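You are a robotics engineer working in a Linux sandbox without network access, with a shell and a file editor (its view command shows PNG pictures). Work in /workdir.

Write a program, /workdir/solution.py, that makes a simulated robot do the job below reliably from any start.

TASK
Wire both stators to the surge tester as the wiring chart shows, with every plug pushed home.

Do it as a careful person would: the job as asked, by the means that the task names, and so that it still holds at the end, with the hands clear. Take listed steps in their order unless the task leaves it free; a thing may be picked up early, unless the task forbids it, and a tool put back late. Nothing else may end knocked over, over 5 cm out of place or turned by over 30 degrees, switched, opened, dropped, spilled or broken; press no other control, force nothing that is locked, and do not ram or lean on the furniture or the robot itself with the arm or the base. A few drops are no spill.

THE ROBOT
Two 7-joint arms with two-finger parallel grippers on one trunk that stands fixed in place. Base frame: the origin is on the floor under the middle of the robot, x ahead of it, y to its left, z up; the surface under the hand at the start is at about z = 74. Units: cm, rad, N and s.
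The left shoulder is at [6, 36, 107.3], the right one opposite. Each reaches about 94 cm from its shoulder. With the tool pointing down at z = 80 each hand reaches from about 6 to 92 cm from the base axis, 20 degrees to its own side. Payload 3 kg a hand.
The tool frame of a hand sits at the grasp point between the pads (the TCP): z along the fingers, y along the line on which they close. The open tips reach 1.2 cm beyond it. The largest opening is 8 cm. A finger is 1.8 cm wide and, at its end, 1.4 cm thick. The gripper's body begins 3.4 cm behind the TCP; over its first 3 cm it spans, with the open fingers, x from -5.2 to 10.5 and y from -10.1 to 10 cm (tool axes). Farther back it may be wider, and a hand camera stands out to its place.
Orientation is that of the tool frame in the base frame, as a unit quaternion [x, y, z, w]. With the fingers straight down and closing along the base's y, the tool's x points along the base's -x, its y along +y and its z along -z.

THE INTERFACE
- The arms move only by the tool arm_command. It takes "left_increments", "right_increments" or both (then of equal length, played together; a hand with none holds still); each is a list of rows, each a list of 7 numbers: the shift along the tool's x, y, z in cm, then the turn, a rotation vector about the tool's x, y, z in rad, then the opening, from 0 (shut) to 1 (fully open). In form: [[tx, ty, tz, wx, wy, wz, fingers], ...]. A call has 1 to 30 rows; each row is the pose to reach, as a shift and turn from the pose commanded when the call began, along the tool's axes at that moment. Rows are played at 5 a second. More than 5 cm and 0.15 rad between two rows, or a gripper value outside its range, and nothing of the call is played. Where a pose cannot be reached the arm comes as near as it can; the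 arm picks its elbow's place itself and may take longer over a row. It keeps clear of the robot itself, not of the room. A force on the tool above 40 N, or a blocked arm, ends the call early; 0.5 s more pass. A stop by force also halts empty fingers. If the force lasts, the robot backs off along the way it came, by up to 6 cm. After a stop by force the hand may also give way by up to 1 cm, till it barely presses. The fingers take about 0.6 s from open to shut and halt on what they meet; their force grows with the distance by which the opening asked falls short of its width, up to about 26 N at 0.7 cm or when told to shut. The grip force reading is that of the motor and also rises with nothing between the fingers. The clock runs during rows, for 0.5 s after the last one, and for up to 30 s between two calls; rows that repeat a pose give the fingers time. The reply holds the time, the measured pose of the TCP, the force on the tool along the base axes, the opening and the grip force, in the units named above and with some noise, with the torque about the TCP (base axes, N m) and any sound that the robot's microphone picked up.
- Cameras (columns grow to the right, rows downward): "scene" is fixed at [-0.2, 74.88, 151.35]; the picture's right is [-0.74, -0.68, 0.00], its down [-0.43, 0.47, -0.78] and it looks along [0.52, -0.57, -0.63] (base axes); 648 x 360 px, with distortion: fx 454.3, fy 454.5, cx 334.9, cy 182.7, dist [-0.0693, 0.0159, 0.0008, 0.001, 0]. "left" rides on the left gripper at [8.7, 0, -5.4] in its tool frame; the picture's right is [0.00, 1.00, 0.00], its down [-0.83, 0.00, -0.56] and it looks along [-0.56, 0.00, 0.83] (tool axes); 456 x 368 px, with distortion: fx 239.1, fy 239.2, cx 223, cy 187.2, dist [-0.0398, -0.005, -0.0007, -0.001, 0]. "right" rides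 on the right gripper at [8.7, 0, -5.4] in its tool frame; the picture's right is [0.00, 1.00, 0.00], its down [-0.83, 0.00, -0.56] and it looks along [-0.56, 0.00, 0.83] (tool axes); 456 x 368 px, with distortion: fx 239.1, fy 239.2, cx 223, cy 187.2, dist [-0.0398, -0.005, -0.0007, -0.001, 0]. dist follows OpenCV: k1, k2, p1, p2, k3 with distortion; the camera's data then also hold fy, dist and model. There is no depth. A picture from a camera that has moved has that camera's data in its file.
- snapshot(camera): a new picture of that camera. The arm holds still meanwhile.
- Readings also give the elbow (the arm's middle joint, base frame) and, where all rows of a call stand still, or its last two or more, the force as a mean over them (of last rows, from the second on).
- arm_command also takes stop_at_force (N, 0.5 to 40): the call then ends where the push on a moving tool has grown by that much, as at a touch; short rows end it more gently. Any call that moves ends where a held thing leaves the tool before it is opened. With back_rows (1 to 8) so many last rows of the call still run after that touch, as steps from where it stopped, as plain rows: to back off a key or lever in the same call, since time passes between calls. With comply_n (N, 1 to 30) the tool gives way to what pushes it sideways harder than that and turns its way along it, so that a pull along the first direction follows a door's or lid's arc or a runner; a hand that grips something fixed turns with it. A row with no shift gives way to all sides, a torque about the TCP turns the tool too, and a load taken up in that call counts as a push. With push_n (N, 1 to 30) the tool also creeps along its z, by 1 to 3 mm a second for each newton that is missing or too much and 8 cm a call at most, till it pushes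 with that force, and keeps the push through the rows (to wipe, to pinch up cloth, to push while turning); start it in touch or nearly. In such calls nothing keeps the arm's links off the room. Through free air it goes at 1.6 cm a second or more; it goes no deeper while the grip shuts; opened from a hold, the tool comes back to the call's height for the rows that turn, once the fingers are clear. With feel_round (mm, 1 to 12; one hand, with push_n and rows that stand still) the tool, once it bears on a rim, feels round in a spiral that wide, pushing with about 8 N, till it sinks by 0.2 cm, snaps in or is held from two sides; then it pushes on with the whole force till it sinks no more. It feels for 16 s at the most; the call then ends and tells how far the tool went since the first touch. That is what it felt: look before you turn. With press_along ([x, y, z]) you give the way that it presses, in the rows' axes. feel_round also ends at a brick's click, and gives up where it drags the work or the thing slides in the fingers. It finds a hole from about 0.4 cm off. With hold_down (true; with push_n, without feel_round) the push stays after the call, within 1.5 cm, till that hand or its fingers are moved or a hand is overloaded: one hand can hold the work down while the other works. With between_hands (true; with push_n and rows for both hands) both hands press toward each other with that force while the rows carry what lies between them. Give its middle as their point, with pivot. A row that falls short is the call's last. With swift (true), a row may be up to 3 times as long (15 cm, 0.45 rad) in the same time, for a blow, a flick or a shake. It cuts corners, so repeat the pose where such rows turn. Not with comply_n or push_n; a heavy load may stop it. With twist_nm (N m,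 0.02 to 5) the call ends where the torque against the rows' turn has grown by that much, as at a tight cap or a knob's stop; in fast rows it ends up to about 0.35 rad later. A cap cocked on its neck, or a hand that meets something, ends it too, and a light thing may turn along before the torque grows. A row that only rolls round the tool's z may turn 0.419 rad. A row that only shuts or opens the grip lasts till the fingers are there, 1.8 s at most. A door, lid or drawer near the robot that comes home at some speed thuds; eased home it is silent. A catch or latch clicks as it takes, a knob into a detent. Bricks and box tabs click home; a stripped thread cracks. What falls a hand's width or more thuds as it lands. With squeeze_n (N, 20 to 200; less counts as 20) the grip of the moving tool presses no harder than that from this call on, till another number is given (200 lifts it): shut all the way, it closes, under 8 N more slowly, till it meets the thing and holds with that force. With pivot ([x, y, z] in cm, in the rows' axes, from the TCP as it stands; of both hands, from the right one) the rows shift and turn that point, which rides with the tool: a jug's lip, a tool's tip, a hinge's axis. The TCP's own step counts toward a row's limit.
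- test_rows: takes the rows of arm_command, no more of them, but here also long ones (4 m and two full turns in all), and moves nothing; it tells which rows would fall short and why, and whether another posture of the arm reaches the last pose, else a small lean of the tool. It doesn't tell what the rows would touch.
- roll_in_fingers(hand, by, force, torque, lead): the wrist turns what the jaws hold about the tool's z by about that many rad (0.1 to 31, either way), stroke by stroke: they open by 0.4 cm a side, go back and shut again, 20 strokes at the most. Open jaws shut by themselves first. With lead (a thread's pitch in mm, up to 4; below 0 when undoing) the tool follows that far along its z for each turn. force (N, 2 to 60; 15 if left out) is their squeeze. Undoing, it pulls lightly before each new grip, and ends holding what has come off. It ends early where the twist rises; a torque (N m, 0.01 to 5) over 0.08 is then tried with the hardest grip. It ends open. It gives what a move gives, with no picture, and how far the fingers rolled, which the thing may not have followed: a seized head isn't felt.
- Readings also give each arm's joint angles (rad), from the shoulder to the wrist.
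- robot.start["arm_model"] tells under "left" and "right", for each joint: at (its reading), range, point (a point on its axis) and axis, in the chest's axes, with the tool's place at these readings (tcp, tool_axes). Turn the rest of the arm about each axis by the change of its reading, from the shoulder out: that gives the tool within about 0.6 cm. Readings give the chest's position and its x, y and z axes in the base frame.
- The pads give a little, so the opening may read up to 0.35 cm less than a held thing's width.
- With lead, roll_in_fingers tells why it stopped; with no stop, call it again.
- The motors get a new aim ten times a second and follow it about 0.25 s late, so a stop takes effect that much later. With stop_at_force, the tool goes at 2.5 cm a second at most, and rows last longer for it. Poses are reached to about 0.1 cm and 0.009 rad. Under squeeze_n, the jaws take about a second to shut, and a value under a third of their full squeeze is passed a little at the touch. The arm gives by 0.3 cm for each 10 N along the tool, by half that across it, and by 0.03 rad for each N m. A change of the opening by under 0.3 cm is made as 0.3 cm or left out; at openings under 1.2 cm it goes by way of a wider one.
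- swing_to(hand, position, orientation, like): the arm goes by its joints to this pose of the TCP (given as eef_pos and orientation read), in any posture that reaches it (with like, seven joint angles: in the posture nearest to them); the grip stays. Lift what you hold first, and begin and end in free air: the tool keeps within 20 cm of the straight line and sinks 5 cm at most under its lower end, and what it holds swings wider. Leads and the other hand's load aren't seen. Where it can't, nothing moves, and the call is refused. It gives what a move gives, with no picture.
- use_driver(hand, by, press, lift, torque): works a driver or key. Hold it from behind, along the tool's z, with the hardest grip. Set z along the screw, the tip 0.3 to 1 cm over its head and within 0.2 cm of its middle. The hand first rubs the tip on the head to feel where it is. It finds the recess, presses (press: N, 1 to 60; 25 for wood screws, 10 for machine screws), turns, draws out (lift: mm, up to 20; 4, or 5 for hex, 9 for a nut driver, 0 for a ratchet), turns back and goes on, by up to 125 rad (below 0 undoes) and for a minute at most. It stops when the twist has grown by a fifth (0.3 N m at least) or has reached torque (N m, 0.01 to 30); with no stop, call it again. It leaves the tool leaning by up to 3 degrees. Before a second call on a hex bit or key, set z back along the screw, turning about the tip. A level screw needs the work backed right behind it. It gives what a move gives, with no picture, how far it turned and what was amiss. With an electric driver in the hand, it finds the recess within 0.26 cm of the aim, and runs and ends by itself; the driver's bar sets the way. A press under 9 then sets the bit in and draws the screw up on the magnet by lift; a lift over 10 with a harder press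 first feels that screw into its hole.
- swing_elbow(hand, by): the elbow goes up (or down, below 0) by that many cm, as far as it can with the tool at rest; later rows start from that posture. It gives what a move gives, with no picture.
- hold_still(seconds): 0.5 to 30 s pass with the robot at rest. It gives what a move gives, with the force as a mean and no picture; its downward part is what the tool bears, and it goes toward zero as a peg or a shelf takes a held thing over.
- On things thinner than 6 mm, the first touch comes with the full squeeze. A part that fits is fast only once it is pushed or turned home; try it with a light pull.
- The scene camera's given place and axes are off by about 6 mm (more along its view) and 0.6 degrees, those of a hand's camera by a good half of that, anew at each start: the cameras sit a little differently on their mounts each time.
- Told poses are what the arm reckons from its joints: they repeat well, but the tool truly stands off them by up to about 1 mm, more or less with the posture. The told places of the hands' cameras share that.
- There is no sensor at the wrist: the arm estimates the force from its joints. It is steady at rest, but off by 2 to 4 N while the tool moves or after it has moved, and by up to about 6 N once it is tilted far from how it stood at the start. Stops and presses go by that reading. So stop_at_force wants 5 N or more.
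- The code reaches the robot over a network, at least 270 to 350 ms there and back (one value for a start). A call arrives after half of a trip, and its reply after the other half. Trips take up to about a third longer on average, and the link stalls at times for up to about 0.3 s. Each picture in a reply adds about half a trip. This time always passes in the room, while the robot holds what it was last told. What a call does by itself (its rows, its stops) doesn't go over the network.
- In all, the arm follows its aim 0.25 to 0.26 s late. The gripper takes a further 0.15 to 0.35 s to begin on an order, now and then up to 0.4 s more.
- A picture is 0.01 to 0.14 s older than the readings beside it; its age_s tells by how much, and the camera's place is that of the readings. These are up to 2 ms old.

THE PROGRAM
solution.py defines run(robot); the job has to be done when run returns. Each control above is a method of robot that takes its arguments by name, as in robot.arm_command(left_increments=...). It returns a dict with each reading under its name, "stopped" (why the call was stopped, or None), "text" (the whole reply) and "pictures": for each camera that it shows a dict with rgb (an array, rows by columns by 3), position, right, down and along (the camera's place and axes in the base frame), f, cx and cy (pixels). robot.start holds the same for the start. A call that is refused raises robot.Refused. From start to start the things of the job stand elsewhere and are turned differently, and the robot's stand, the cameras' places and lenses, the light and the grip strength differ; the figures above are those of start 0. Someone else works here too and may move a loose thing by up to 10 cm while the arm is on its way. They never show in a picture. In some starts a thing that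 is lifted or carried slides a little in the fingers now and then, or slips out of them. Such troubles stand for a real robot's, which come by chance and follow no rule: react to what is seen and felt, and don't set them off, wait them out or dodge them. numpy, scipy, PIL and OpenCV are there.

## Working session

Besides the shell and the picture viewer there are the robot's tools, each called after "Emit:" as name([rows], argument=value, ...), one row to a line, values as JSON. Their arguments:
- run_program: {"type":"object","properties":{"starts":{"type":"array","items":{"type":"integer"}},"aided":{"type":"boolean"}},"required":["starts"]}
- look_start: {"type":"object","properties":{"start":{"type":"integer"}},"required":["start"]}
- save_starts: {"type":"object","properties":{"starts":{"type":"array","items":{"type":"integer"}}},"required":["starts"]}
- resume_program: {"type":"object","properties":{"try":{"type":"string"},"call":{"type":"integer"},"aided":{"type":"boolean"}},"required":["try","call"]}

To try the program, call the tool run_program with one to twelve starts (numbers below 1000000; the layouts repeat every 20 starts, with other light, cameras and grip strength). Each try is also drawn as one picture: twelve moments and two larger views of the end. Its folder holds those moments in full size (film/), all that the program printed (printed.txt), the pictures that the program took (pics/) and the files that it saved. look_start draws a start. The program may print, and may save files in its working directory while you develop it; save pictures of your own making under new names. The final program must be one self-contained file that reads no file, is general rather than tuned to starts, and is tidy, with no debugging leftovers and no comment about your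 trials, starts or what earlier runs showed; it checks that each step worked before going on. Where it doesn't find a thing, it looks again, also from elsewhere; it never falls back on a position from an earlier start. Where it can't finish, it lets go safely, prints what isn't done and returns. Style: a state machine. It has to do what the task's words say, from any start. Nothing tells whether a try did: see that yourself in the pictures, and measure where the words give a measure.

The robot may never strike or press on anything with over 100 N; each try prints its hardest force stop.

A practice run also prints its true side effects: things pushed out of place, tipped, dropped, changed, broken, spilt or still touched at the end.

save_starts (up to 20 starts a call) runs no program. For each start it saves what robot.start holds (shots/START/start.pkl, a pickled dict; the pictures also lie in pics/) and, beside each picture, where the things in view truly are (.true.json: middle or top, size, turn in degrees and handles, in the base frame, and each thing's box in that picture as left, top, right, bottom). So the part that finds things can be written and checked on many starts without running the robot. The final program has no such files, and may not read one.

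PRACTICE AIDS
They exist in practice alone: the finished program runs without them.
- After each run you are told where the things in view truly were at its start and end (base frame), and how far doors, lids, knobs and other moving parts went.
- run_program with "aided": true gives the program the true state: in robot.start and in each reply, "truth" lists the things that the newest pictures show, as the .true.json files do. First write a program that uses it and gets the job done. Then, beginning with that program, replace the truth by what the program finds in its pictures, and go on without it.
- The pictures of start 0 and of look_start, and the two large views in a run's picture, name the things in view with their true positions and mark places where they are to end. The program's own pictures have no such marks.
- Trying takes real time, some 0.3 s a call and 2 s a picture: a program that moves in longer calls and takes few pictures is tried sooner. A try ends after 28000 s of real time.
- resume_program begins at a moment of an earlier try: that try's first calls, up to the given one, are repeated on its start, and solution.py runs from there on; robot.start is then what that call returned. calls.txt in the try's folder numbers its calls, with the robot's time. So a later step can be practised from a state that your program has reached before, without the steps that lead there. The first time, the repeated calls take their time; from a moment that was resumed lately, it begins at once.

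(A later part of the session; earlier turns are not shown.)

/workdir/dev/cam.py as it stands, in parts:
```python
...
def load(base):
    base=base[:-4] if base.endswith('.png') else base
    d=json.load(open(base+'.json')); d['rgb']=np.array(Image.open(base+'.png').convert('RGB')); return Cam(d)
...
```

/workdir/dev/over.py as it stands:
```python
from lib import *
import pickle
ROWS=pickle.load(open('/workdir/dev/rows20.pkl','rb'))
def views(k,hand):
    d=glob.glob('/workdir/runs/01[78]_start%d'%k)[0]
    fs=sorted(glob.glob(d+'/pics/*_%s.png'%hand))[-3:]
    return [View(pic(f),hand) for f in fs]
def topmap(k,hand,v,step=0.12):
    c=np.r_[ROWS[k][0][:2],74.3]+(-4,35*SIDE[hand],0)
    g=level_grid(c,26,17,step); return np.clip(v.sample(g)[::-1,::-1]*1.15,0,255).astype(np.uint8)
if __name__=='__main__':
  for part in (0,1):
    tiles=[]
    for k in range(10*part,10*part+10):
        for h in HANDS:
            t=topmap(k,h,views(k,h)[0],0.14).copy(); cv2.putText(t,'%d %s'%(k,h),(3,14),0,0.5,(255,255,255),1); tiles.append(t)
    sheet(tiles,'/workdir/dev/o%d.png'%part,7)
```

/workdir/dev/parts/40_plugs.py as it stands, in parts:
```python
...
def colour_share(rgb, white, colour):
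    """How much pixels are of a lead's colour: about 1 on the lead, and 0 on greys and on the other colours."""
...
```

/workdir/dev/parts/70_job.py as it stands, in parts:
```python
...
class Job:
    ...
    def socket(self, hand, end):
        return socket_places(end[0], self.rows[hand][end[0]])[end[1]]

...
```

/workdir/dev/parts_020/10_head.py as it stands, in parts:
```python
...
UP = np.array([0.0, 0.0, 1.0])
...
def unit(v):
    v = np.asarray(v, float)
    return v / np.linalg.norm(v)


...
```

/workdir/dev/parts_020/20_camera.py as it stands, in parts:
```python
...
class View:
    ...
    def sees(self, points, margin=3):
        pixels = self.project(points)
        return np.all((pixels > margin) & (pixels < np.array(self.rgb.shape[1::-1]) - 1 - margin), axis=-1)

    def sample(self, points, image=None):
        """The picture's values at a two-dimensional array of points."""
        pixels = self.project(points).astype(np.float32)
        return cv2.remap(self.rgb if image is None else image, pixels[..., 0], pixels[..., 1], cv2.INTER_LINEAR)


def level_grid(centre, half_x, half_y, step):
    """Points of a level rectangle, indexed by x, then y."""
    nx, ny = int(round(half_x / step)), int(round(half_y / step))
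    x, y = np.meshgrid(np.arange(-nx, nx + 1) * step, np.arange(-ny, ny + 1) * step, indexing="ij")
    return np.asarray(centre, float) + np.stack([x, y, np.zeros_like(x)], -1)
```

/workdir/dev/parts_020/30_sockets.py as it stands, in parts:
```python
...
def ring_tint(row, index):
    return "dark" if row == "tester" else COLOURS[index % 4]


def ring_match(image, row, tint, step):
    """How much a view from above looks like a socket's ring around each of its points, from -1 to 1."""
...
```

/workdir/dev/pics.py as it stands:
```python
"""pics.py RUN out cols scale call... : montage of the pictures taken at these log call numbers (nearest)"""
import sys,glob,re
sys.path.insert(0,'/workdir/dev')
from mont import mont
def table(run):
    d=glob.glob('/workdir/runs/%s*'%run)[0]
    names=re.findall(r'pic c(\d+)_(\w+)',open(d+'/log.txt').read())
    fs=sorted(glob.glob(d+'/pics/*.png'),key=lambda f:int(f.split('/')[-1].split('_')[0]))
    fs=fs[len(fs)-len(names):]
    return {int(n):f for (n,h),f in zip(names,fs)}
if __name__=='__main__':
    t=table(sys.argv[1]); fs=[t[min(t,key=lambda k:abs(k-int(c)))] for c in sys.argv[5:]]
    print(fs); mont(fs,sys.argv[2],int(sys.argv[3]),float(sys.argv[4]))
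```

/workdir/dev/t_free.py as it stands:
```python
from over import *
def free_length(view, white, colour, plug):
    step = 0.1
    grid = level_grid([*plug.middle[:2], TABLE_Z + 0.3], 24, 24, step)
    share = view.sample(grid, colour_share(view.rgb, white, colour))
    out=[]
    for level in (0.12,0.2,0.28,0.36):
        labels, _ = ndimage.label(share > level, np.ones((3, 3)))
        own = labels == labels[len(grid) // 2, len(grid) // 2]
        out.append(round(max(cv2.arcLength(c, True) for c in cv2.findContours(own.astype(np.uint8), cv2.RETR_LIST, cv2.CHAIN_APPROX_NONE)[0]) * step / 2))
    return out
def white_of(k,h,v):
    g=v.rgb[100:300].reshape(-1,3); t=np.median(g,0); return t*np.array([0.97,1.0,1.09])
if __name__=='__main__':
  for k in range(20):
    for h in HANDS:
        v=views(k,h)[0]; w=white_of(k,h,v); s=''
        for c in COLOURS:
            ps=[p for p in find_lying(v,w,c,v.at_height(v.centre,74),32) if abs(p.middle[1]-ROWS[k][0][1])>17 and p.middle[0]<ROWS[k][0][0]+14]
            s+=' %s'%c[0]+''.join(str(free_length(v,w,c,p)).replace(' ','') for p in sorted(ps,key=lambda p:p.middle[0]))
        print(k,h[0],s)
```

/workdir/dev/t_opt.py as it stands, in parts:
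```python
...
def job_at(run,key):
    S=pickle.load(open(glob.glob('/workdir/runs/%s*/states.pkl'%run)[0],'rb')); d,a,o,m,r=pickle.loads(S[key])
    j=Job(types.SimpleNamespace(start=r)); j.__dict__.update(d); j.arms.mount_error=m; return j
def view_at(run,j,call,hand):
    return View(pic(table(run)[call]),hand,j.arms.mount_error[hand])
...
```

View /workdir/dev/m.png

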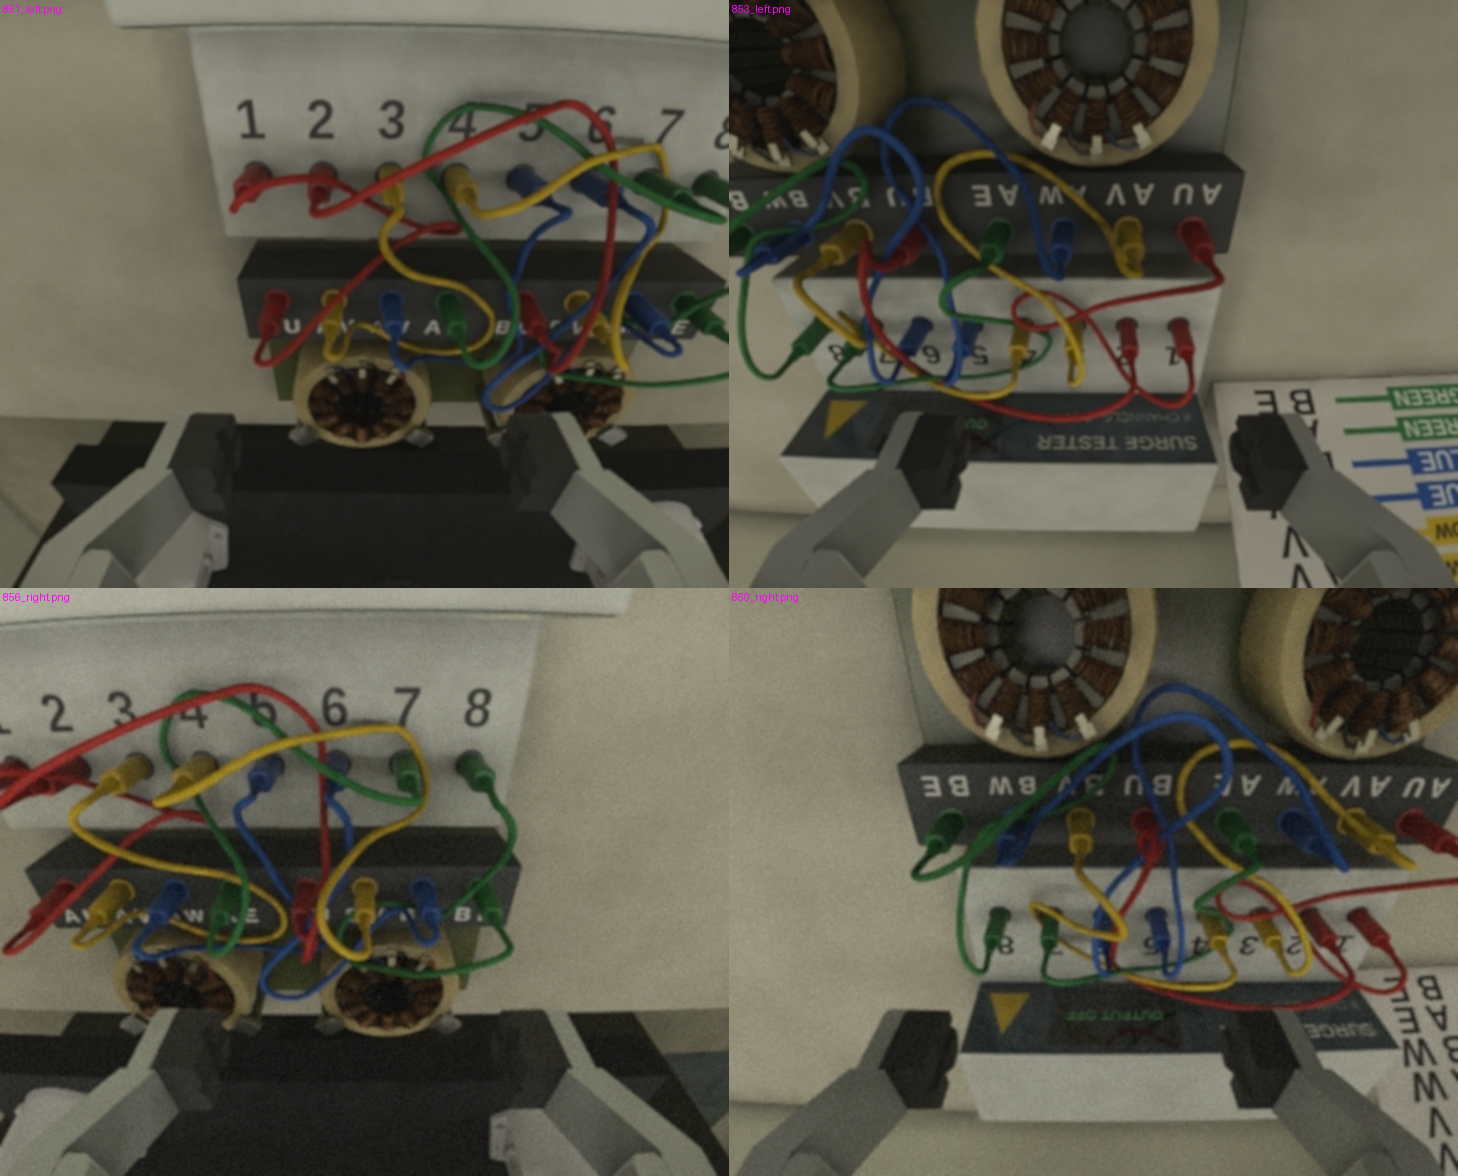

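```bash
cd /workdir/dev; cat > t_insp.py <<'E'
from t_opt import *
def shown(view, white, colour, socket):
    across = unit(np.cross(socket - view.position, UP))
    body = socket + np.linspace(1.2, 2.6, 8)[:, None, None] * UP + np.linspace(-0.35, 0.35, 5)[:, None] * across
    return (view.sample(body, colour_share(view.rgb, white, colour)) > 0.3).mean() if view.sees(body).all() else np.nan
S=pickle.load(open('/workdir/runs/020_start20/states.pkl','rb')); key=[k for k in S if k[1]=='inspect'][0]
j=job_at('020_start20',key)
T=table('020_start20')
for calls in ([(789,'left'),(791,'left'),(794,'right'),(797,'right')],[(c,T[c].split('_')[-1][:-4]) for c in sorted(T)[:12]]):
  for c,h in calls:
    v=view_at('020_start20',j,c,h)
    print(c,h[0],' '.join('%4.1f'%shown(v,j.white[h],col,j.socket(h,e)) for e,col in sorted(j.filled.items())))
  print()
E
python3 t_insp.py
```

```text
789 l  1.0  1.0  1.0  1.0  1.0  0.4  1.0  1.0  1.0  1.0  0.7  1.0  0.6  0.8  1.0  nan
791 l  1.0  1.0  1.0  1.0  0.8  1.0  1.0  nan  1.0  1.0  1.0  1.0  1.0  1.0  0.0  1.0
794 r  1.0  1.0  1.0  1.0  1.0  1.0  1.0  1.0  nan  1.0  1.0  1.0  1.0  0.0  1.0  1.0
797 r  1.0  1.0  1.0  1.0  0.9  1.0  1.0  1.0  1.0  1.0  1.0  1.0  1.0  0.2  1.0  1.0

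3 l  0.5  0.8  1.0  0.9  0.9  1.0  0.9  0.6  0.0  0.0  0.0  0.0  0.0  0.0  0.0  0.0
5 l  0.5  0.9  0.9  0.7  0.2  0.0  nan  nan  0.0  0.0  0.0  0.0  0.0  0.0  nan  nan
7 l  nan  nan  0.0  0.2  0.8  0.9  0.9  0.4  nan  nan  0.0  0.0  0.0  0.0  0.0  0.0
9 l  0.4  0.8  0.8  0.2  0.8  0.9  nan  nan  0.0  0.0  0.0  0.0  0.0  0.0  0.0  0.0
11 l  0.8  0.6  0.9  0.6  0.1  0.0  0.0  0.0  0.0  0.0  0.0  0.0  0.0  0.0  0.0  0.0
13 l  0.2  0.6  0.8  0.6  0.8  0.3  0.1  0.0  0.0  0.0  0.0  0.0  0.0  0.0  0.0  0.0
17 r  0.3  0.6  0.9  1.0  0.9  1.0  1.0  0.8  0.0  0.0  0.0  0.0  0.0  0.0  0.0  0.0
19 r  nan  nan  0.0  0.2  0.8  0.8  0.9  0.5  nan  nan  0.0  0.0  0.0  0.0  0.0  0.0
21 r  0.5  1.0  0.9  0.7  0.2  0.0  nan  nan  0.0  0.0  0.0  0.0  0.0  0.0  nan  nan
23 r  nan  nan  0.9  0.7  0.3  0.9  0.7  0.3  0.0  0.0  0.0  0.0  0.0  0.0  0.0  0.0
25 r  0.0  0.0  0.0  0.2  0.6  1.0  0.5  0.8  0.0  0.0  0.0  0.0  0.0  0.0  0.0  0.0
27 r  0.0  0.1  0.3  0.8  0.7  0.9  0.5  0.1  0.0  0.0  0.0  0.0  0.0  0.0  0.0  0.0
```

```bash
cd /workdir/dev; cat > t_insp.py <<'E'
from t_opt import *
def shown(view, white, colour, socket):
    across = unit(np.cross(socket - view.position, UP))
    body = socket + np.linspace(1.6, 2.7, 8)[:, None, None] * UP + np.linspace(-0.35, 0.35, 5)[:, None] * across
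    return (colour_share(view.sample(body) + 8, white, colour) > 0.3).mean() if view.sees(body).all() else np.nan
def ring(view,row,k,place):
    step=0.06
    grid = level_grid(place, 1.7, 1.7, step)
    if not view.sees(level_grid(place, 1.3, 1.3, 1.3)).all(): return np.nan
    match = ring_match(view.sample(grid), row, ring_tint(row, k), step)
    return match[np.linalg.norm(grid - place, axis=-1) <= 0.3].max()
S=pickle.load(open('/workdir/runs/020_start20/states.pkl','rb')); key=[k for k in S if k[1]=='inspect'][0]
j=job_at('020_start20',key)
T=table('020_start20')
for calls in ([(789,'left'),(791,'left'),(794,'right'),(797,'right')],[(c,T[c].split('_')[-1][:-4]) for c in sorted(T)[:12]]):
  for c,h in calls:
    v=view_at('020_start20',j,c,h)
    print('%3d'%c,h[0],' '.join('%3.1f'%shown(v,j.white[h],col,j.socket(h,e)) for e,col in sorted(j.filled.items())),'|',' '.join('%4.2f'%ring(v,*e,j.socket(h,e)) for e,col in sorted(j.filled.items())))
  print()
E
python3 t_insp.py
```

```text
789 l 1.0 1.0 1.0 1.0 1.0 0.5 1.0 1.0 1.0 1.0 0.8 1.0 0.4 0.6 1.0 nan | 0.56 0.56 0.56 0.49 0.19 0.63 0.27 0.36 0.55 0.52 0.52 0.38 0.61 0.45 0.50  nan
791 l 1.0 1.0 1.0 1.0 0.8 1.0 1.0 nan 1.0 1.0 1.0 1.0 1.0 1.0 0.1 1.0 | 0.55 0.37 0.42 0.41 0.19 0.57 0.44  nan 0.60 0.60 0.47 0.52 0.45 0.58 0.42 0.36
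794 r 1.0 1.0 1.0 1.0 1.0 1.0 1.0 1.0 nan 1.0 1.0 1.0 1.0 0.0 1.0 1.0 | 0.47 0.58 0.58 0.29 0.45 0.55 0.52 0.45  nan 0.51 0.63 0.59 0.48 0.41 0.49 0.54
797 r 1.0 1.0 1.0 1.0 0.9 1.0 1.0 1.0 1.0 1.0 1.0 1.0 1.0 0.0 1.0 1.0 | 0.68 0.51 0.44 0.51 0.43 0.36 0.10 0.52 0.59 0.46 0.52 0.45 0.60 0.29 0.40 0.58

  3 l 0.3 0.7 1.0 0.9 1.0 1.0 0.8 0.3 0.0 0.0 0.0 0.0 0.0 0.0 0.0 0.0 | 0.88 0.89 0.88 0.86 0.88 0.89 0.88 0.86 0.94 0.94 0.94 0.94 0.94 0.94 0.94 0.94
  5 l 0.3 1.0 1.0 0.5 0.0 0.0 nan nan 0.0 0.0 0.0 0.0 0.0 0.0 nan nan | 0.95 0.95 0.94 0.93 0.95 0.95  nan  nan 0.96 0.96 0.97 0.96 0.96 0.97 0.97  nan
  7 l nan nan 0.0 0.0 0.7 1.0 0.8 0.1 nan nan 0.0 0.0 0.0 0.0 0.0 0.0 |  nan  nan 0.94 0.92 0.94 0.95 0.94 0.93  nan  nan 0.97 0.97 0.96 0.96 0.96 0.96
  9 l 0.1 0.6 0.9 0.2 0.9 0.8 nan nan 0.0 0.0 0.0 0.0 0.0 0.0 0.0 0.0 | 0.92 0.93 0.93 0.91 0.94 0.95  nan  nan 0.94 0.94 0.95 0.95 0.95 0.95 0.34 0.16
 11 l 0.9 0.6 1.0 0.3 0.0 0.0 0.0 0.0 0.0 0.0 0.0 0.0 0.0 0.0 0.0 0.0 |  nan 0.95 0.94 0.91 0.92 0.91 0.88 0.83 0.97 0.96 0.96 0.96 0.94 0.94 0.93 0.90
 13 l 0.0 0.4 0.9 0.7 0.7 0.1 0.0 0.0 0.0 0.0 0.0 0.0 0.0 0.0 0.0 0.0 | 0.95 0.95 0.94 0.92 0.94 0.94 0.93 0.91 0.96 0.95 0.96 0.95 0.95 0.94 0.95 0.94
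 17 r 0.1 0.4 0.8 1.0 1.0 1.0 1.0 0.7 0.0 0.0 0.0 0.0 0.0 0.0 0.0 0.0 | 0.88 0.88 0.88 0.85 0.89 0.89 0.88 0.86 0.92 0.94 0.94 0.94 0.94 0.95 0.94 0.94
 19 r nan nan 0.0 0.0 0.7 1.0 0.9 0.2 nan nan 0.0 0.0 0.0 0.0 0.0 0.0 |  nan  nan 0.94 0.93 0.95 0.95 0.95 0.93  nan  nan 0.95 0.95 0.95 0.96 0.96 0.96
 21 r 0.2 0.9 1.0 0.6 0.0 0.0 nan nan 0.0 0.0 0.0 0.0 0.0 0.0 nan nan | 0.94 0.95 0.94 0.92 0.95 0.95  nan  nan 0.96 0.96 0.96 0.96 0.96 0.96 0.96  nan
 23 r nan nan 0.8 0.8 0.4 1.0 0.6 0.1 0.0 0.0 0.0 0.0 0.0 0.0 0.0 0.0 |  nan  nan 0.94 0.91 0.93 0.93 0.92 0.90 -0.01 0.01 0.36 0.95 0.95 0.94 0.94 0.94
 25 r 0.0 0.0 0.0 0.0 0.3 1.0 0.6 0.9 0.0 0.0 0.0 0.0 0.0 0.0 0.0 0.0 | 0.86 0.89 0.90 0.89 0.93 0.95 0.94  nan 0.89 0.92 0.93 0.94 0.95 0.96 0.95 0.96
 27 r 0.0 0.0 0.1 0.7 0.8 1.0 0.3 0.0 0.0 0.0 0.0 0.0 0.0 0.0 0.0 0.0 | 0.92 0.94 0.94 0.92 0.94 0.95 0.95 0.93 0.93 0.94 0.94 0.95 0.95 0.95 0.94 0.94
```

```bash
cd /workdir/dev; awk '$1>=708 && $1<=726' ../runs/020_start31/log.txt | cut -c1-220; ls ../runs/020_start31/film; python3 - <<'E'
import pickle
S=pickle.load(open('/workdir/runs/020_start31/states.pkl','rb'))
for k,b in S.items():
    if 715<=k[0]<=720: print(k); print(pickle.loads(b)[4]['text'][:900])
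E
```

```text
709 1360    swept 2
711 1365    feel left [-0.  -0.  -1.9] True at [ 74.08 -11.15  82.59] F [-0.6  2.2  1.6] tip [-0.01 -0.03 -0.57] ([74.5, -7.3, 80.1], 0)
712 1367    press 12  tip [-0.   -0.04 -1.12] F [-4.1  3.9 10.6] ([74.5, -7.3, 80.1], 0)
713 1369    heard snap
713 1369    press 23  tip [-0.   -0.03 -1.84] F [-5.5  5.3 19.8] ([74.5, -7.3, 80.1], 1)
714 1372    press 23  tip [-0.01 -0.03 -1.84] F [-3.4  2.  22.3] ([74.5, -7.3, 80.1], 0)
715 1373    INSERT (5, 6, 'blue') miss [0. 0. 0.] depth 1.84 True F [ 1.7 -2.5  8.2] None
716 1375    grip left 2.4 -> 2.42 0.0 [ 73.99 -11.12  81.33] F [-1.6  0.6  0.6]
717 1378    STOPPED stopped in row 9 (left hand): the force on the tool passed its limit at 54 N (the readings None
717 1378    FAILURE stopped in row 9 (left hand): the force on the tool passed its limit at 54 N (the readings are from 
717 1378 STATE take_stock (5, 6, 'blue')
718 1379 STATE plug_in (5, 6, 'blue')
719 1381    STOPPED stopped in row 5 (right hand): the force on the tool passed its limit at 40 N (the reading None
719 1381    FAILURE stopped in row 5 (right hand): the force on the tool passed its limit at 40 N (the readings are from
719 1381 STATE take_stock (5, 6, 'blue')
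720 1382 STATE plug_in (5, 6, 'blue')
721 1384    STOPPED stopped in row 3 (right hand): the force on the tool passed its limit at 42 N (the reading None
721 1384    FAILURE stopped in row 3 (right hand): the force on the tool passed its limit at 42 N (the readings are from
721 1384 STATE take_stock (5, 6, 'blue')
722 1385 STATE plug_in (5, 6, 'blue')
723 1386    STOPPED stopped in row 2 (right hand): the force on the tool passed its limit at 40 N (the reading None
723 1386    FAILURE stopped in row 2 (right hand): the force on the tool passed its limit at 40 N (the readings are from
723 1386 STATE take_stock (5, 6, 'blue')
724 1388 STATE plug_in (5, 6, 'blue')
725 1389    STOPPED stopped in row 3 (right hand): the force on the tool passed its limit at 40 N (the reading None
725 1389    FAILURE stopped in row 3 (right hand): the force on the tool passed its limit at 40 N (the readings are from
725 1389 STATE take_stock (5, 6, 'blue')
726 1390 STATE plug_in (5, 6, 'blue')
00_0s.png
01_45s.png
02_99s.png
03_149s.png
04_237s.png
05_337s.png
06_520s.png
07_717s.png
08_889s.png
09_1043s.png
10_1285s.png
11_1493s.png
(717, 'take_stock')
t: 1377.5
left_eef_pos: [65.2, -8.37, 95.48]
left_orientation: [0.98, -0.011, 0.198, 0.015]
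left_contact_force: [0.4, -9.2, -12.4]
left_ft_torque: [-0.2, -0.06, -0.23]
left_gripper_width: 2.26
left_grip_force: 0.0
left_joint angles: [-1.777, -0.759, 2.318, 1.669, 0.489, 0.618, -2.738]
left_elbow: [17.21, 12.01, 126.41]
right_eef_pos: [72.25, -33.86, 94.51]
right_orientation: [0.98, 0.0, 0.201, 0.006]
right_contact_force: [-0.6, 0.2, 1.3]
right_ft_torque: [-0.05, -0.01, -0.29]
right_gripper_width: 1.12
right_grip_force: 26.1
right_joint angles: [-0.911, 0.634, 0.99, 1.991, -1.04, 0.56, -2.424]
right_elbow: [25.12, -49.39, 130.11]
left joints allow a turn about the tool's z of: [1.222, -5.061]
chest position: [0.02, -0.03, 107.31]
chest axes: [[1.0, -0.0002, -0.0002], [0.0002, 1.0, 0.0004], [0.0002, -0.0004, 1.0]]
stops so far: 1, the hardest at 54 N
stopped in row 9 (left hand): the force
(718, 'plug_in')
t: 1378.8
left_eef_pos: [65.31, -8.09, 95.64]
left_orientation: [0.98, -0.011, 0.198, 0.013]
left_contact_force: [0.8, -12.3, -13.2]
left_mean force: [0.72, -11.95, -13.44]
left_ft_torque: [-0.18, -0.16, -0.22]
left_gripper_width: 1.68
left_grip_force: 0.2
left_joint angles: [-1.775, -0.757, 2.313, 1.67, 0.485, 0.623, -2.737]
left_elbow: [17.21, 12.01, 126.41]
right_eef_pos: [72.25, -34.05, 94.44]
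right_orientation: [0.98, 0.0, 0.2, 0.006]
right_contact_force: [-0.1, -0.8, 0.1]
right_mean force: [-0.13, -0.73, 0.13]
right_ft_torque: [0.13, 0.03, -0.09]
right_gripper_width: 1.12
right_grip_force: 26.0
right_joint angles: [-0.915, 0.635, 0.99, 1.991, -1.038, 0.56, -2.428]
right_elbow: [25.1, -49.5, 130.1]
chest position: [0.04, -0.02, 107.31]
chest axes: [[1.0, 0.0, -0.0003], [0.0, 1.0, 0.0003], [0.0003, -0.0003, 1.0]]
stops so far: 1, the hardest at 54 N
(719, 'take_stock')
t: 1381.1
left_eef_pos: [64.92, -7.74, 95.19]
left_orientation: [0.977, -0.027, 0.209, 0.042]
left_contact_force: [1.3, -9.4, -9.9]
left_ft_torque: [-0.2, 0.0, -0.17]
left_gripper_width: 1.73
left_grip_force: 0.0
left_joint angles: [-1.792, -0.716, 2.356, 1.737, 0.529, 0.524, -2.819]
left_elbow: [17.2, 12.68, 127.3]
right_eef_pos: [68.7, -25.71, 95.32]
right_orientation: [0.982, -0.021, 0.186, -0.01]
right_contact_force: [-0.4, 0.4, 0.3]
right_ft_torque: [-0.16, -0.06, -0.13]
right_gripper_width: 1.12
right_grip_force: 25.4
right_joint angles: [-1.016, 0.815, 1.293, 2.049, -1.278, 0.799, -2.14]
right_elbow: [25.69, -52.71, 127.28]
right joints allow a turn about the tool's z of: [5.061, -1.396]
chest position: [0.02, -0.01, 107.31]
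chest axes: [[1.0, 0.0, -0.0001], [0.0, 1.0, 0.0002], [0.0001, -0.0002, 1.0]]
stops so far: 2, the hardest at 54 N
stopped in row 5 (right hand): the force on
(720, 'plug_in')
t: 1382.4
left_eef_pos: [64.94, -7.75, 95.17]
left_orientation: [0.978, -0.024, 0.206, 0.036]
left_contact_force: [0.7, -10.2, -9.8]
left_mean force: [0.84, -10.05, -10.01]
left_ft_torque: [-0.19, -0.04, -0.18]
left_gripper_width: 1.73
left_grip_force: 0.1
left_joint angles: [-1.787, -0.723, 2.349, 1.73, 0.522, 0.538, -2.805]
left_elbow: [17.21, 12.59, 127.18]
right_eef_pos: [68.75, -25.75, 95.29]
right_orientation: [0.982, -0.021, 0.185, -0.01]
right_contact_force: [-0.5, 0.5, 0.3]
right_mean force: [-0.48, 0.65, 0.27]
right_ft_torque: [-0.16, -0.02, -0.13]
right_gripper_width: 1.12
right_grip_force: 26.2
right_joint angles: [-1.016, 0.817, 1.293, 2.047, -1.276, 0.799, -2.142]
right_elbow: [25.69, -52.71, 127.28]
chest position: [0.03, -0.02, 107.31]
chest axes: [[1.0, 0.0, -0.0002], [0.0, 1.0, 0.0003], [0.0002, -0.0003, 1.0]]
stops so far: 2, the hardest at 54 N
```

```bash
cd /workdir/dev; python3 - <<'E'
import pickle,glob
seen=set()
for d in sorted(glob.glob('/workdir/runs/0*/states.pkl')):
    S=pickle.load(open(d,'rb'))
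    for k,b in S.items():
        try: r=pickle.loads(b)[4]
        except Exception as e: continue
        s=r.get('stopped')
        if s and s[25:70] not in seen:
            seen.add(s[25:70]); print(d.split('/')[-2],k,s, r['left_contact_force'],r['right_contact_force']); print([x for x in r])
E
grep -h "STOPPED.*as much" ../runs/0*/log.txt | awk '{print $NF}' | sort | uniq -c; grep -h " feel .* True" ../runs/020_start20/log.txt | cut -c1-110 | head -8
```

```text
011_start0 (95, 'take_stock') stopped in row 1 (left hand): the force on the tool passed its limit at 42 N (the readings are from after the stop); the commanded pose is now the measured one [-2.6, -13.6, 7.7] [4.8, 14.6, -11.8]
['stopped', 'text', 't', 'left_eef_pos', 'left_orientation', 'left_contact_force', 'left_ft_torque', 'left_gripper_width', 'left_grip_force', 'left_joint angles', 'left_elbow', 'right_eef_pos', 'right_orientation', 'right_contact_force', 'right_ft_torque', 'right_gripper_width', 'right_grip_force', 'right_joint angles', 'right_elbow', "left joints allow a turn about the tool's z of", 'chest position', 'chest axes', 'stops so far', 'stopped in row 1 (left hand)']
011_start0 (113, 'take_stock') stopped in row 2 (right hand): the force on the tool passed its limit at 42 N (the readings are from after the stop); the commanded pose is now the measured one [-1.3, -10.5, 6.9] [5.3, 5.3, -6.8]
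['stopped', 'text', 't', 'left_eef_pos', 'left_orientation', 'left_contact_force', 'left_ft_torque', 'left_gripper_width', 'left_grip_force', 'left_joint angles', 'left_elbow', 'right_eef_pos', 'right_orientation', 'right_contact_force', 'right_ft_torque', 'right_gripper_width', 'right_grip_force', 'right_joint angles', 'right_elbow', "left joints allow a turn about the tool's z of", 'chest position', 'chest axes', 'stops so far', 'stopped in row 2 (right hand)']
020_start30 (401, 'take_stock') stopped in row 6 (right hand): the held thing left the tool; the commanded pose is now the measured one [-0.9, -2.6, -0.1] [-1.2, -0.1, -0.2]
['stopped', 'text', 't', 'left_eef_pos', 'left_orientation', 'left_contact_force', 'left_ft_torque', 'left_gripper_width', 'left_grip_force', 'left_joint angles', 'left_elbow', 'right_eef_pos', 'right_orientation', 'right_contact_force', 'right_ft_torque', 'right_gripper_width', 'right_grip_force', 'right_joint angles', 'right_elbow', "left joints allow a turn about the tool's z of", "right joints allow a turn about the tool's z of", 'chest position', 'chest axes', 'stopped in row 6 (right hand)']
      1 5
      2 8
      7 9
     18 l
     12 li
      7 now
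81 164    feel right [-0.  -0.  -2.4] True at [60.   13.37 83.27] F [-0.3  0.8  2. ] tip [ 1.39  0.06 -0.  ] (
85 171    feel right [-0.  -0.  -1.9] True at [58.61 13.36 82.68] F [2.  1.1 2.7] tip [ 0.04  0.07 -0.57] ([59
98 199    feel left [-0.  -0.  -2.4] True at [49.55 12.1  84.31] F [0.4 1.5 3.4] tip [-1.21 -0.78 -0.16] ([49.
102 205    feel left [-0.  -0.  -1.9] True at [50.71 12.84 84.18] F [ 1.  -2.3  4.5] tip [ 0.07 -0.   -0.13] (
164 324    feel left [-0.  -0.  -2.4] True at [59.93  9.57 83.04] F [-0.3 -0.1  2.3] tip [1.4  0.08 0.08] ([60
190 377    feel right [-0.  -0.  -2.4] True at [49.3  -4.33 84.55] F [-0.3 -0.5  1.9] tip [-1.09 -0.81  0.09] 
195 385    feel right [-0.  -0.  -1.9] True at [50.46 -3.5  84.46] F [-0.4  0.8 -0.5] tip [ 0.    0.04 -0.1 ] 
256 506    feel right [-0.  -0.  -2.4] True at [59.64  4.98 83.25] F [0.4 0.  2. ] tip [ 1.19 -0.71  0.1 ] ([6
```

```bash
cd /workdir/dev; awk '$1>=396 && $1<=412' ../runs/020_start30/log.txt | cut -c1-200; grep -l "left the tool" ../runs/*/log.txt; cat ../runs/020_start30/printed.txt | head; grep -h "held .* pinned" ../runs/020_start2*/log.txt | cut -c1-100 | head -40
```

```text
398 760    feel right [-0. -0. -5.] True at [ 50.89 -25.85  77.94] F [-0.6 -0.8  0.6] tip [  5.98 -30.96  -5.97] ([50.9, -25.6, 76.6], 26)
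399 762    grip right 4 -> 4.0 0.1 [ 50.89 -25.85  77.94] F [-0.5 -0.8 -0.3]
399 762 STATE choose_lead (1, 4, 'red')
401 766    STOPPED stopped in row 6 (right hand): the held thing left the tool; the commanded pose is now the None
401 766    FAILURE stopped in row 6 (right hand): the held thing left the tool; the commanded pose is now the measured 
401 766 STATE take_stock None
402 768 STATE choose_lead None
404 769    pic c404_left
405 769    pic c405_right
405 769    free right green 30 [ 31.53 -28.66  74.7 ] 0.83
405 769    free right green 18 [ 34.87 -28.92  74.69] 0.90
405 769    free right blue 32 [ 65.57 -26.41  74.7 ] 0.85
405 769    free right blue 15 [ 61.7  -25.48  74.68] 0.90
405 769    free right red 38 [ 57.13 -34.99  74.69] 0.92
405 769    free right yellow 20 [ 41.52 -22.9   74.56] 0.93
405 769    free right yellow 31 [ 45.43 -23.87  74.59] 0.96
405 769 STATE pick_up (1, 4, 'red') right back 0.3 cost 1.2 [ 55.43 -19.48  75.69] z [-0.07  0.5  -0.87]
408 780    pic c408_right
408 780    FAILURE a lead could not be picked up
408 780 STATE choose_lead (1, 4, 'red')
411 789    pic c411_left
412 789    pic c412_right
412 789    free right green 30 [ 31.52 -28.62  74.7 ] 0.83
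412 789    free right green 18 [ 34.85 -28.87  74.68] 0.90
412 789    free right red 39 [ 56.54 -35.16  74.67] 0.87
412 789    free right yellow 20 [ 41.52 -22.88  74.59] 0.94
412 789    free right yellow 31 [ 45.41 -23.85  74.59] 0.98
412 789 STATE pick_up (5, 6, 'blue') right back 0.3 cost 0.0 [ 61.6  -25.74  75.4 ] z [ 0.  0. -1.]
../runs/020_start30/log.txt
Not done: the hanging plug could not be gripped
filled 10 real 3503
82 164    held right [0.09 0.06 1.04] ax[-0.37 -0.    0.93] s0.82 w 1.14 pinned ('centre', array([60
99 199    held left [-0.12 -0.01  1.13] ax[-0.42 -0.01  0.91] s0.86 w 1.11 pinned ('centre', array([
165 324    held left [ 0.13 -0.02  0.94] ax[-0.39  0.    0.92] s0.56 w 1.14 pinned ('centre', array(
191 377    held right [0.1  0.02 1.38] ax[-0.4  -0.    0.92] s0.75 w 1.11 pinned ('centre', array([4
257 506    held right [-0.14  0.1   1.01] ax[-0.57  0.02  0.82] s0.57 w 1.14 pinned ('centre', array
279 553    held right [0.12 0.03 1.09] ax[-0.4   0.    0.91] s0.70 w 1.11 pinned ('centre', array([6
303 605    held left [-0.04  0.02  1.34] ax[-0.39 -0.    0.92] s0.81 w 1.11 pinned ('centre', array(
366 734    held right [-0.06  0.1   1.08] ax[-0.45  0.03  0.89] s0.61 w 1.17 pinned ('centre', array
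384 768    held right [-0.12  0.08  1.01] ax[-0.52  0.02  0.85] s0.61 w 1.14 pinned ('centre', array
401 802    held left [ 0.   -0.01  1.  ] ax[-0.39 -0.01  0.92] s0.86 w 1.11 pinned ('centre', array(
464 927    held left [ 0.18 -0.03  0.98] ax[-0.42 -0.01  0.91] s0.76 w 1.14 pinned ('centre', array(
487 977    held right [-0.22  0.03  1.15] ax[-0.4  -0.01  0.92] s0.75 w 1.11 pinned ('centre', array
554 1106    held right [-0.02  0.02  1.05] ax[-0.46 -0.01  0.89] s0.51 w 1.11 pinned ('centre', arra
571 1138    held left [ 0.23 -0.01  0.94] ax[-0.38 -0.    0.92] s0.79 w 1.14 pinned ('centre', array
639 1277    held left [0.05 0.02 0.99] ax[-0.42  0.01  0.91] s0.62 w 1.11 pinned ('centre', array([ 
659 1317    held right [-0.62  0.06  1.01] ax[-0.51 -0.    0.86] s0.52 w 1.14 pinned ('centre', arra
670 1334    held right [-0.65  0.04  0.98] ax[-0.51 -0.    0.86] s0.57 w 1.14 pinned ('centre', arra
732 1454    held left [0.12 0.01 1.13] ax[-0.4  -0.01  0.92] s0.69 w 1.11 pinned ('centre', array([6
753 1502    held left [ 0.13 -0.01  1.13] ax[-0.37 -0.    0.93] s0.74 w 1.11 pinned ('centre', array
776 1552    held right [-0.06  0.05  1.16] ax[-0.38 -0.    0.92] s0.69 w 1.11 pinned ('centre', arra
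77 158    held right [0.06 0.01 0.96] ax[-0.36 -0.01  0.93] s0.77 w 1.13 pinned ('centre', array([70
94 192    held left [-0.23 -0.01  1.08] ax[-0.32  0.01  0.95] s0.52 w 1.13 pinned ('centre', array([
163 328    held left [-0.06  0.01  0.93] ax[-0.41 -0.    0.91] s0.79 w 1.13 pinned ('centre', array(
182 364    held right [-0.27  0.01  0.85] ax[-0.43 -0.    0.9 ] s0.87 w 1.13 pinned ('centre', array
242 481    held right [0.1  0.02 0.87] ax[-0.46 -0.01  0.89] s0.69 w 1.13 pinned ('centre', array([6
259 514    held left [-0.02  0.01  0.9 ] ax[-0.39 -0.    0.92] s0.86 w 1.13 pinned ('centre', array(
341 671    held right [0.01 0.04 0.83] ax[-0.42  0.01  0.91] s0.78 w 1.13 pinned ('centre', array([6
358 706    held left [0.07 0.01 1.31] ax[-0.42 -0.    0.91] s0.76 w 1.13 pinned ('centre', array([59
457 882    held left [-0.31  0.01  0.98] ax[-0.38  0.    0.93] s0.51 w 1.13 pinned ('centre', array(
474 916    held right [-0.02  0.02  0.84] ax[-0.42 -0.    0.91] s0.87 w 1.13 pinned ('centre', array
541 1043    held right [-0.32  0.02  0.85] ax[-0.54 -0.02  0.84] s0.70 w 1.13 pinned ('centre', arra
559 1077    held left [-0.39 -0.    1.06] ax[-0.39 -0.    0.92] s0.59 w 1.13 pinned ('centre', array
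645 1238    held left [0.11 0.03 0.84] ax[-0.37  0.    0.93] s0.63 w 1.16 pinned ('centre', array([6
663 1279    held left [0.13 0.04 0.82] ax[-0.35  0.01  0.94] s0.67 w 1.13 pinned ('centre', array([6
686 1328    held right [-0.08  0.04  0.88] ax[-0.41 -0.    0.91] s0.81 w 1.13 pinned ('centre', arra
```

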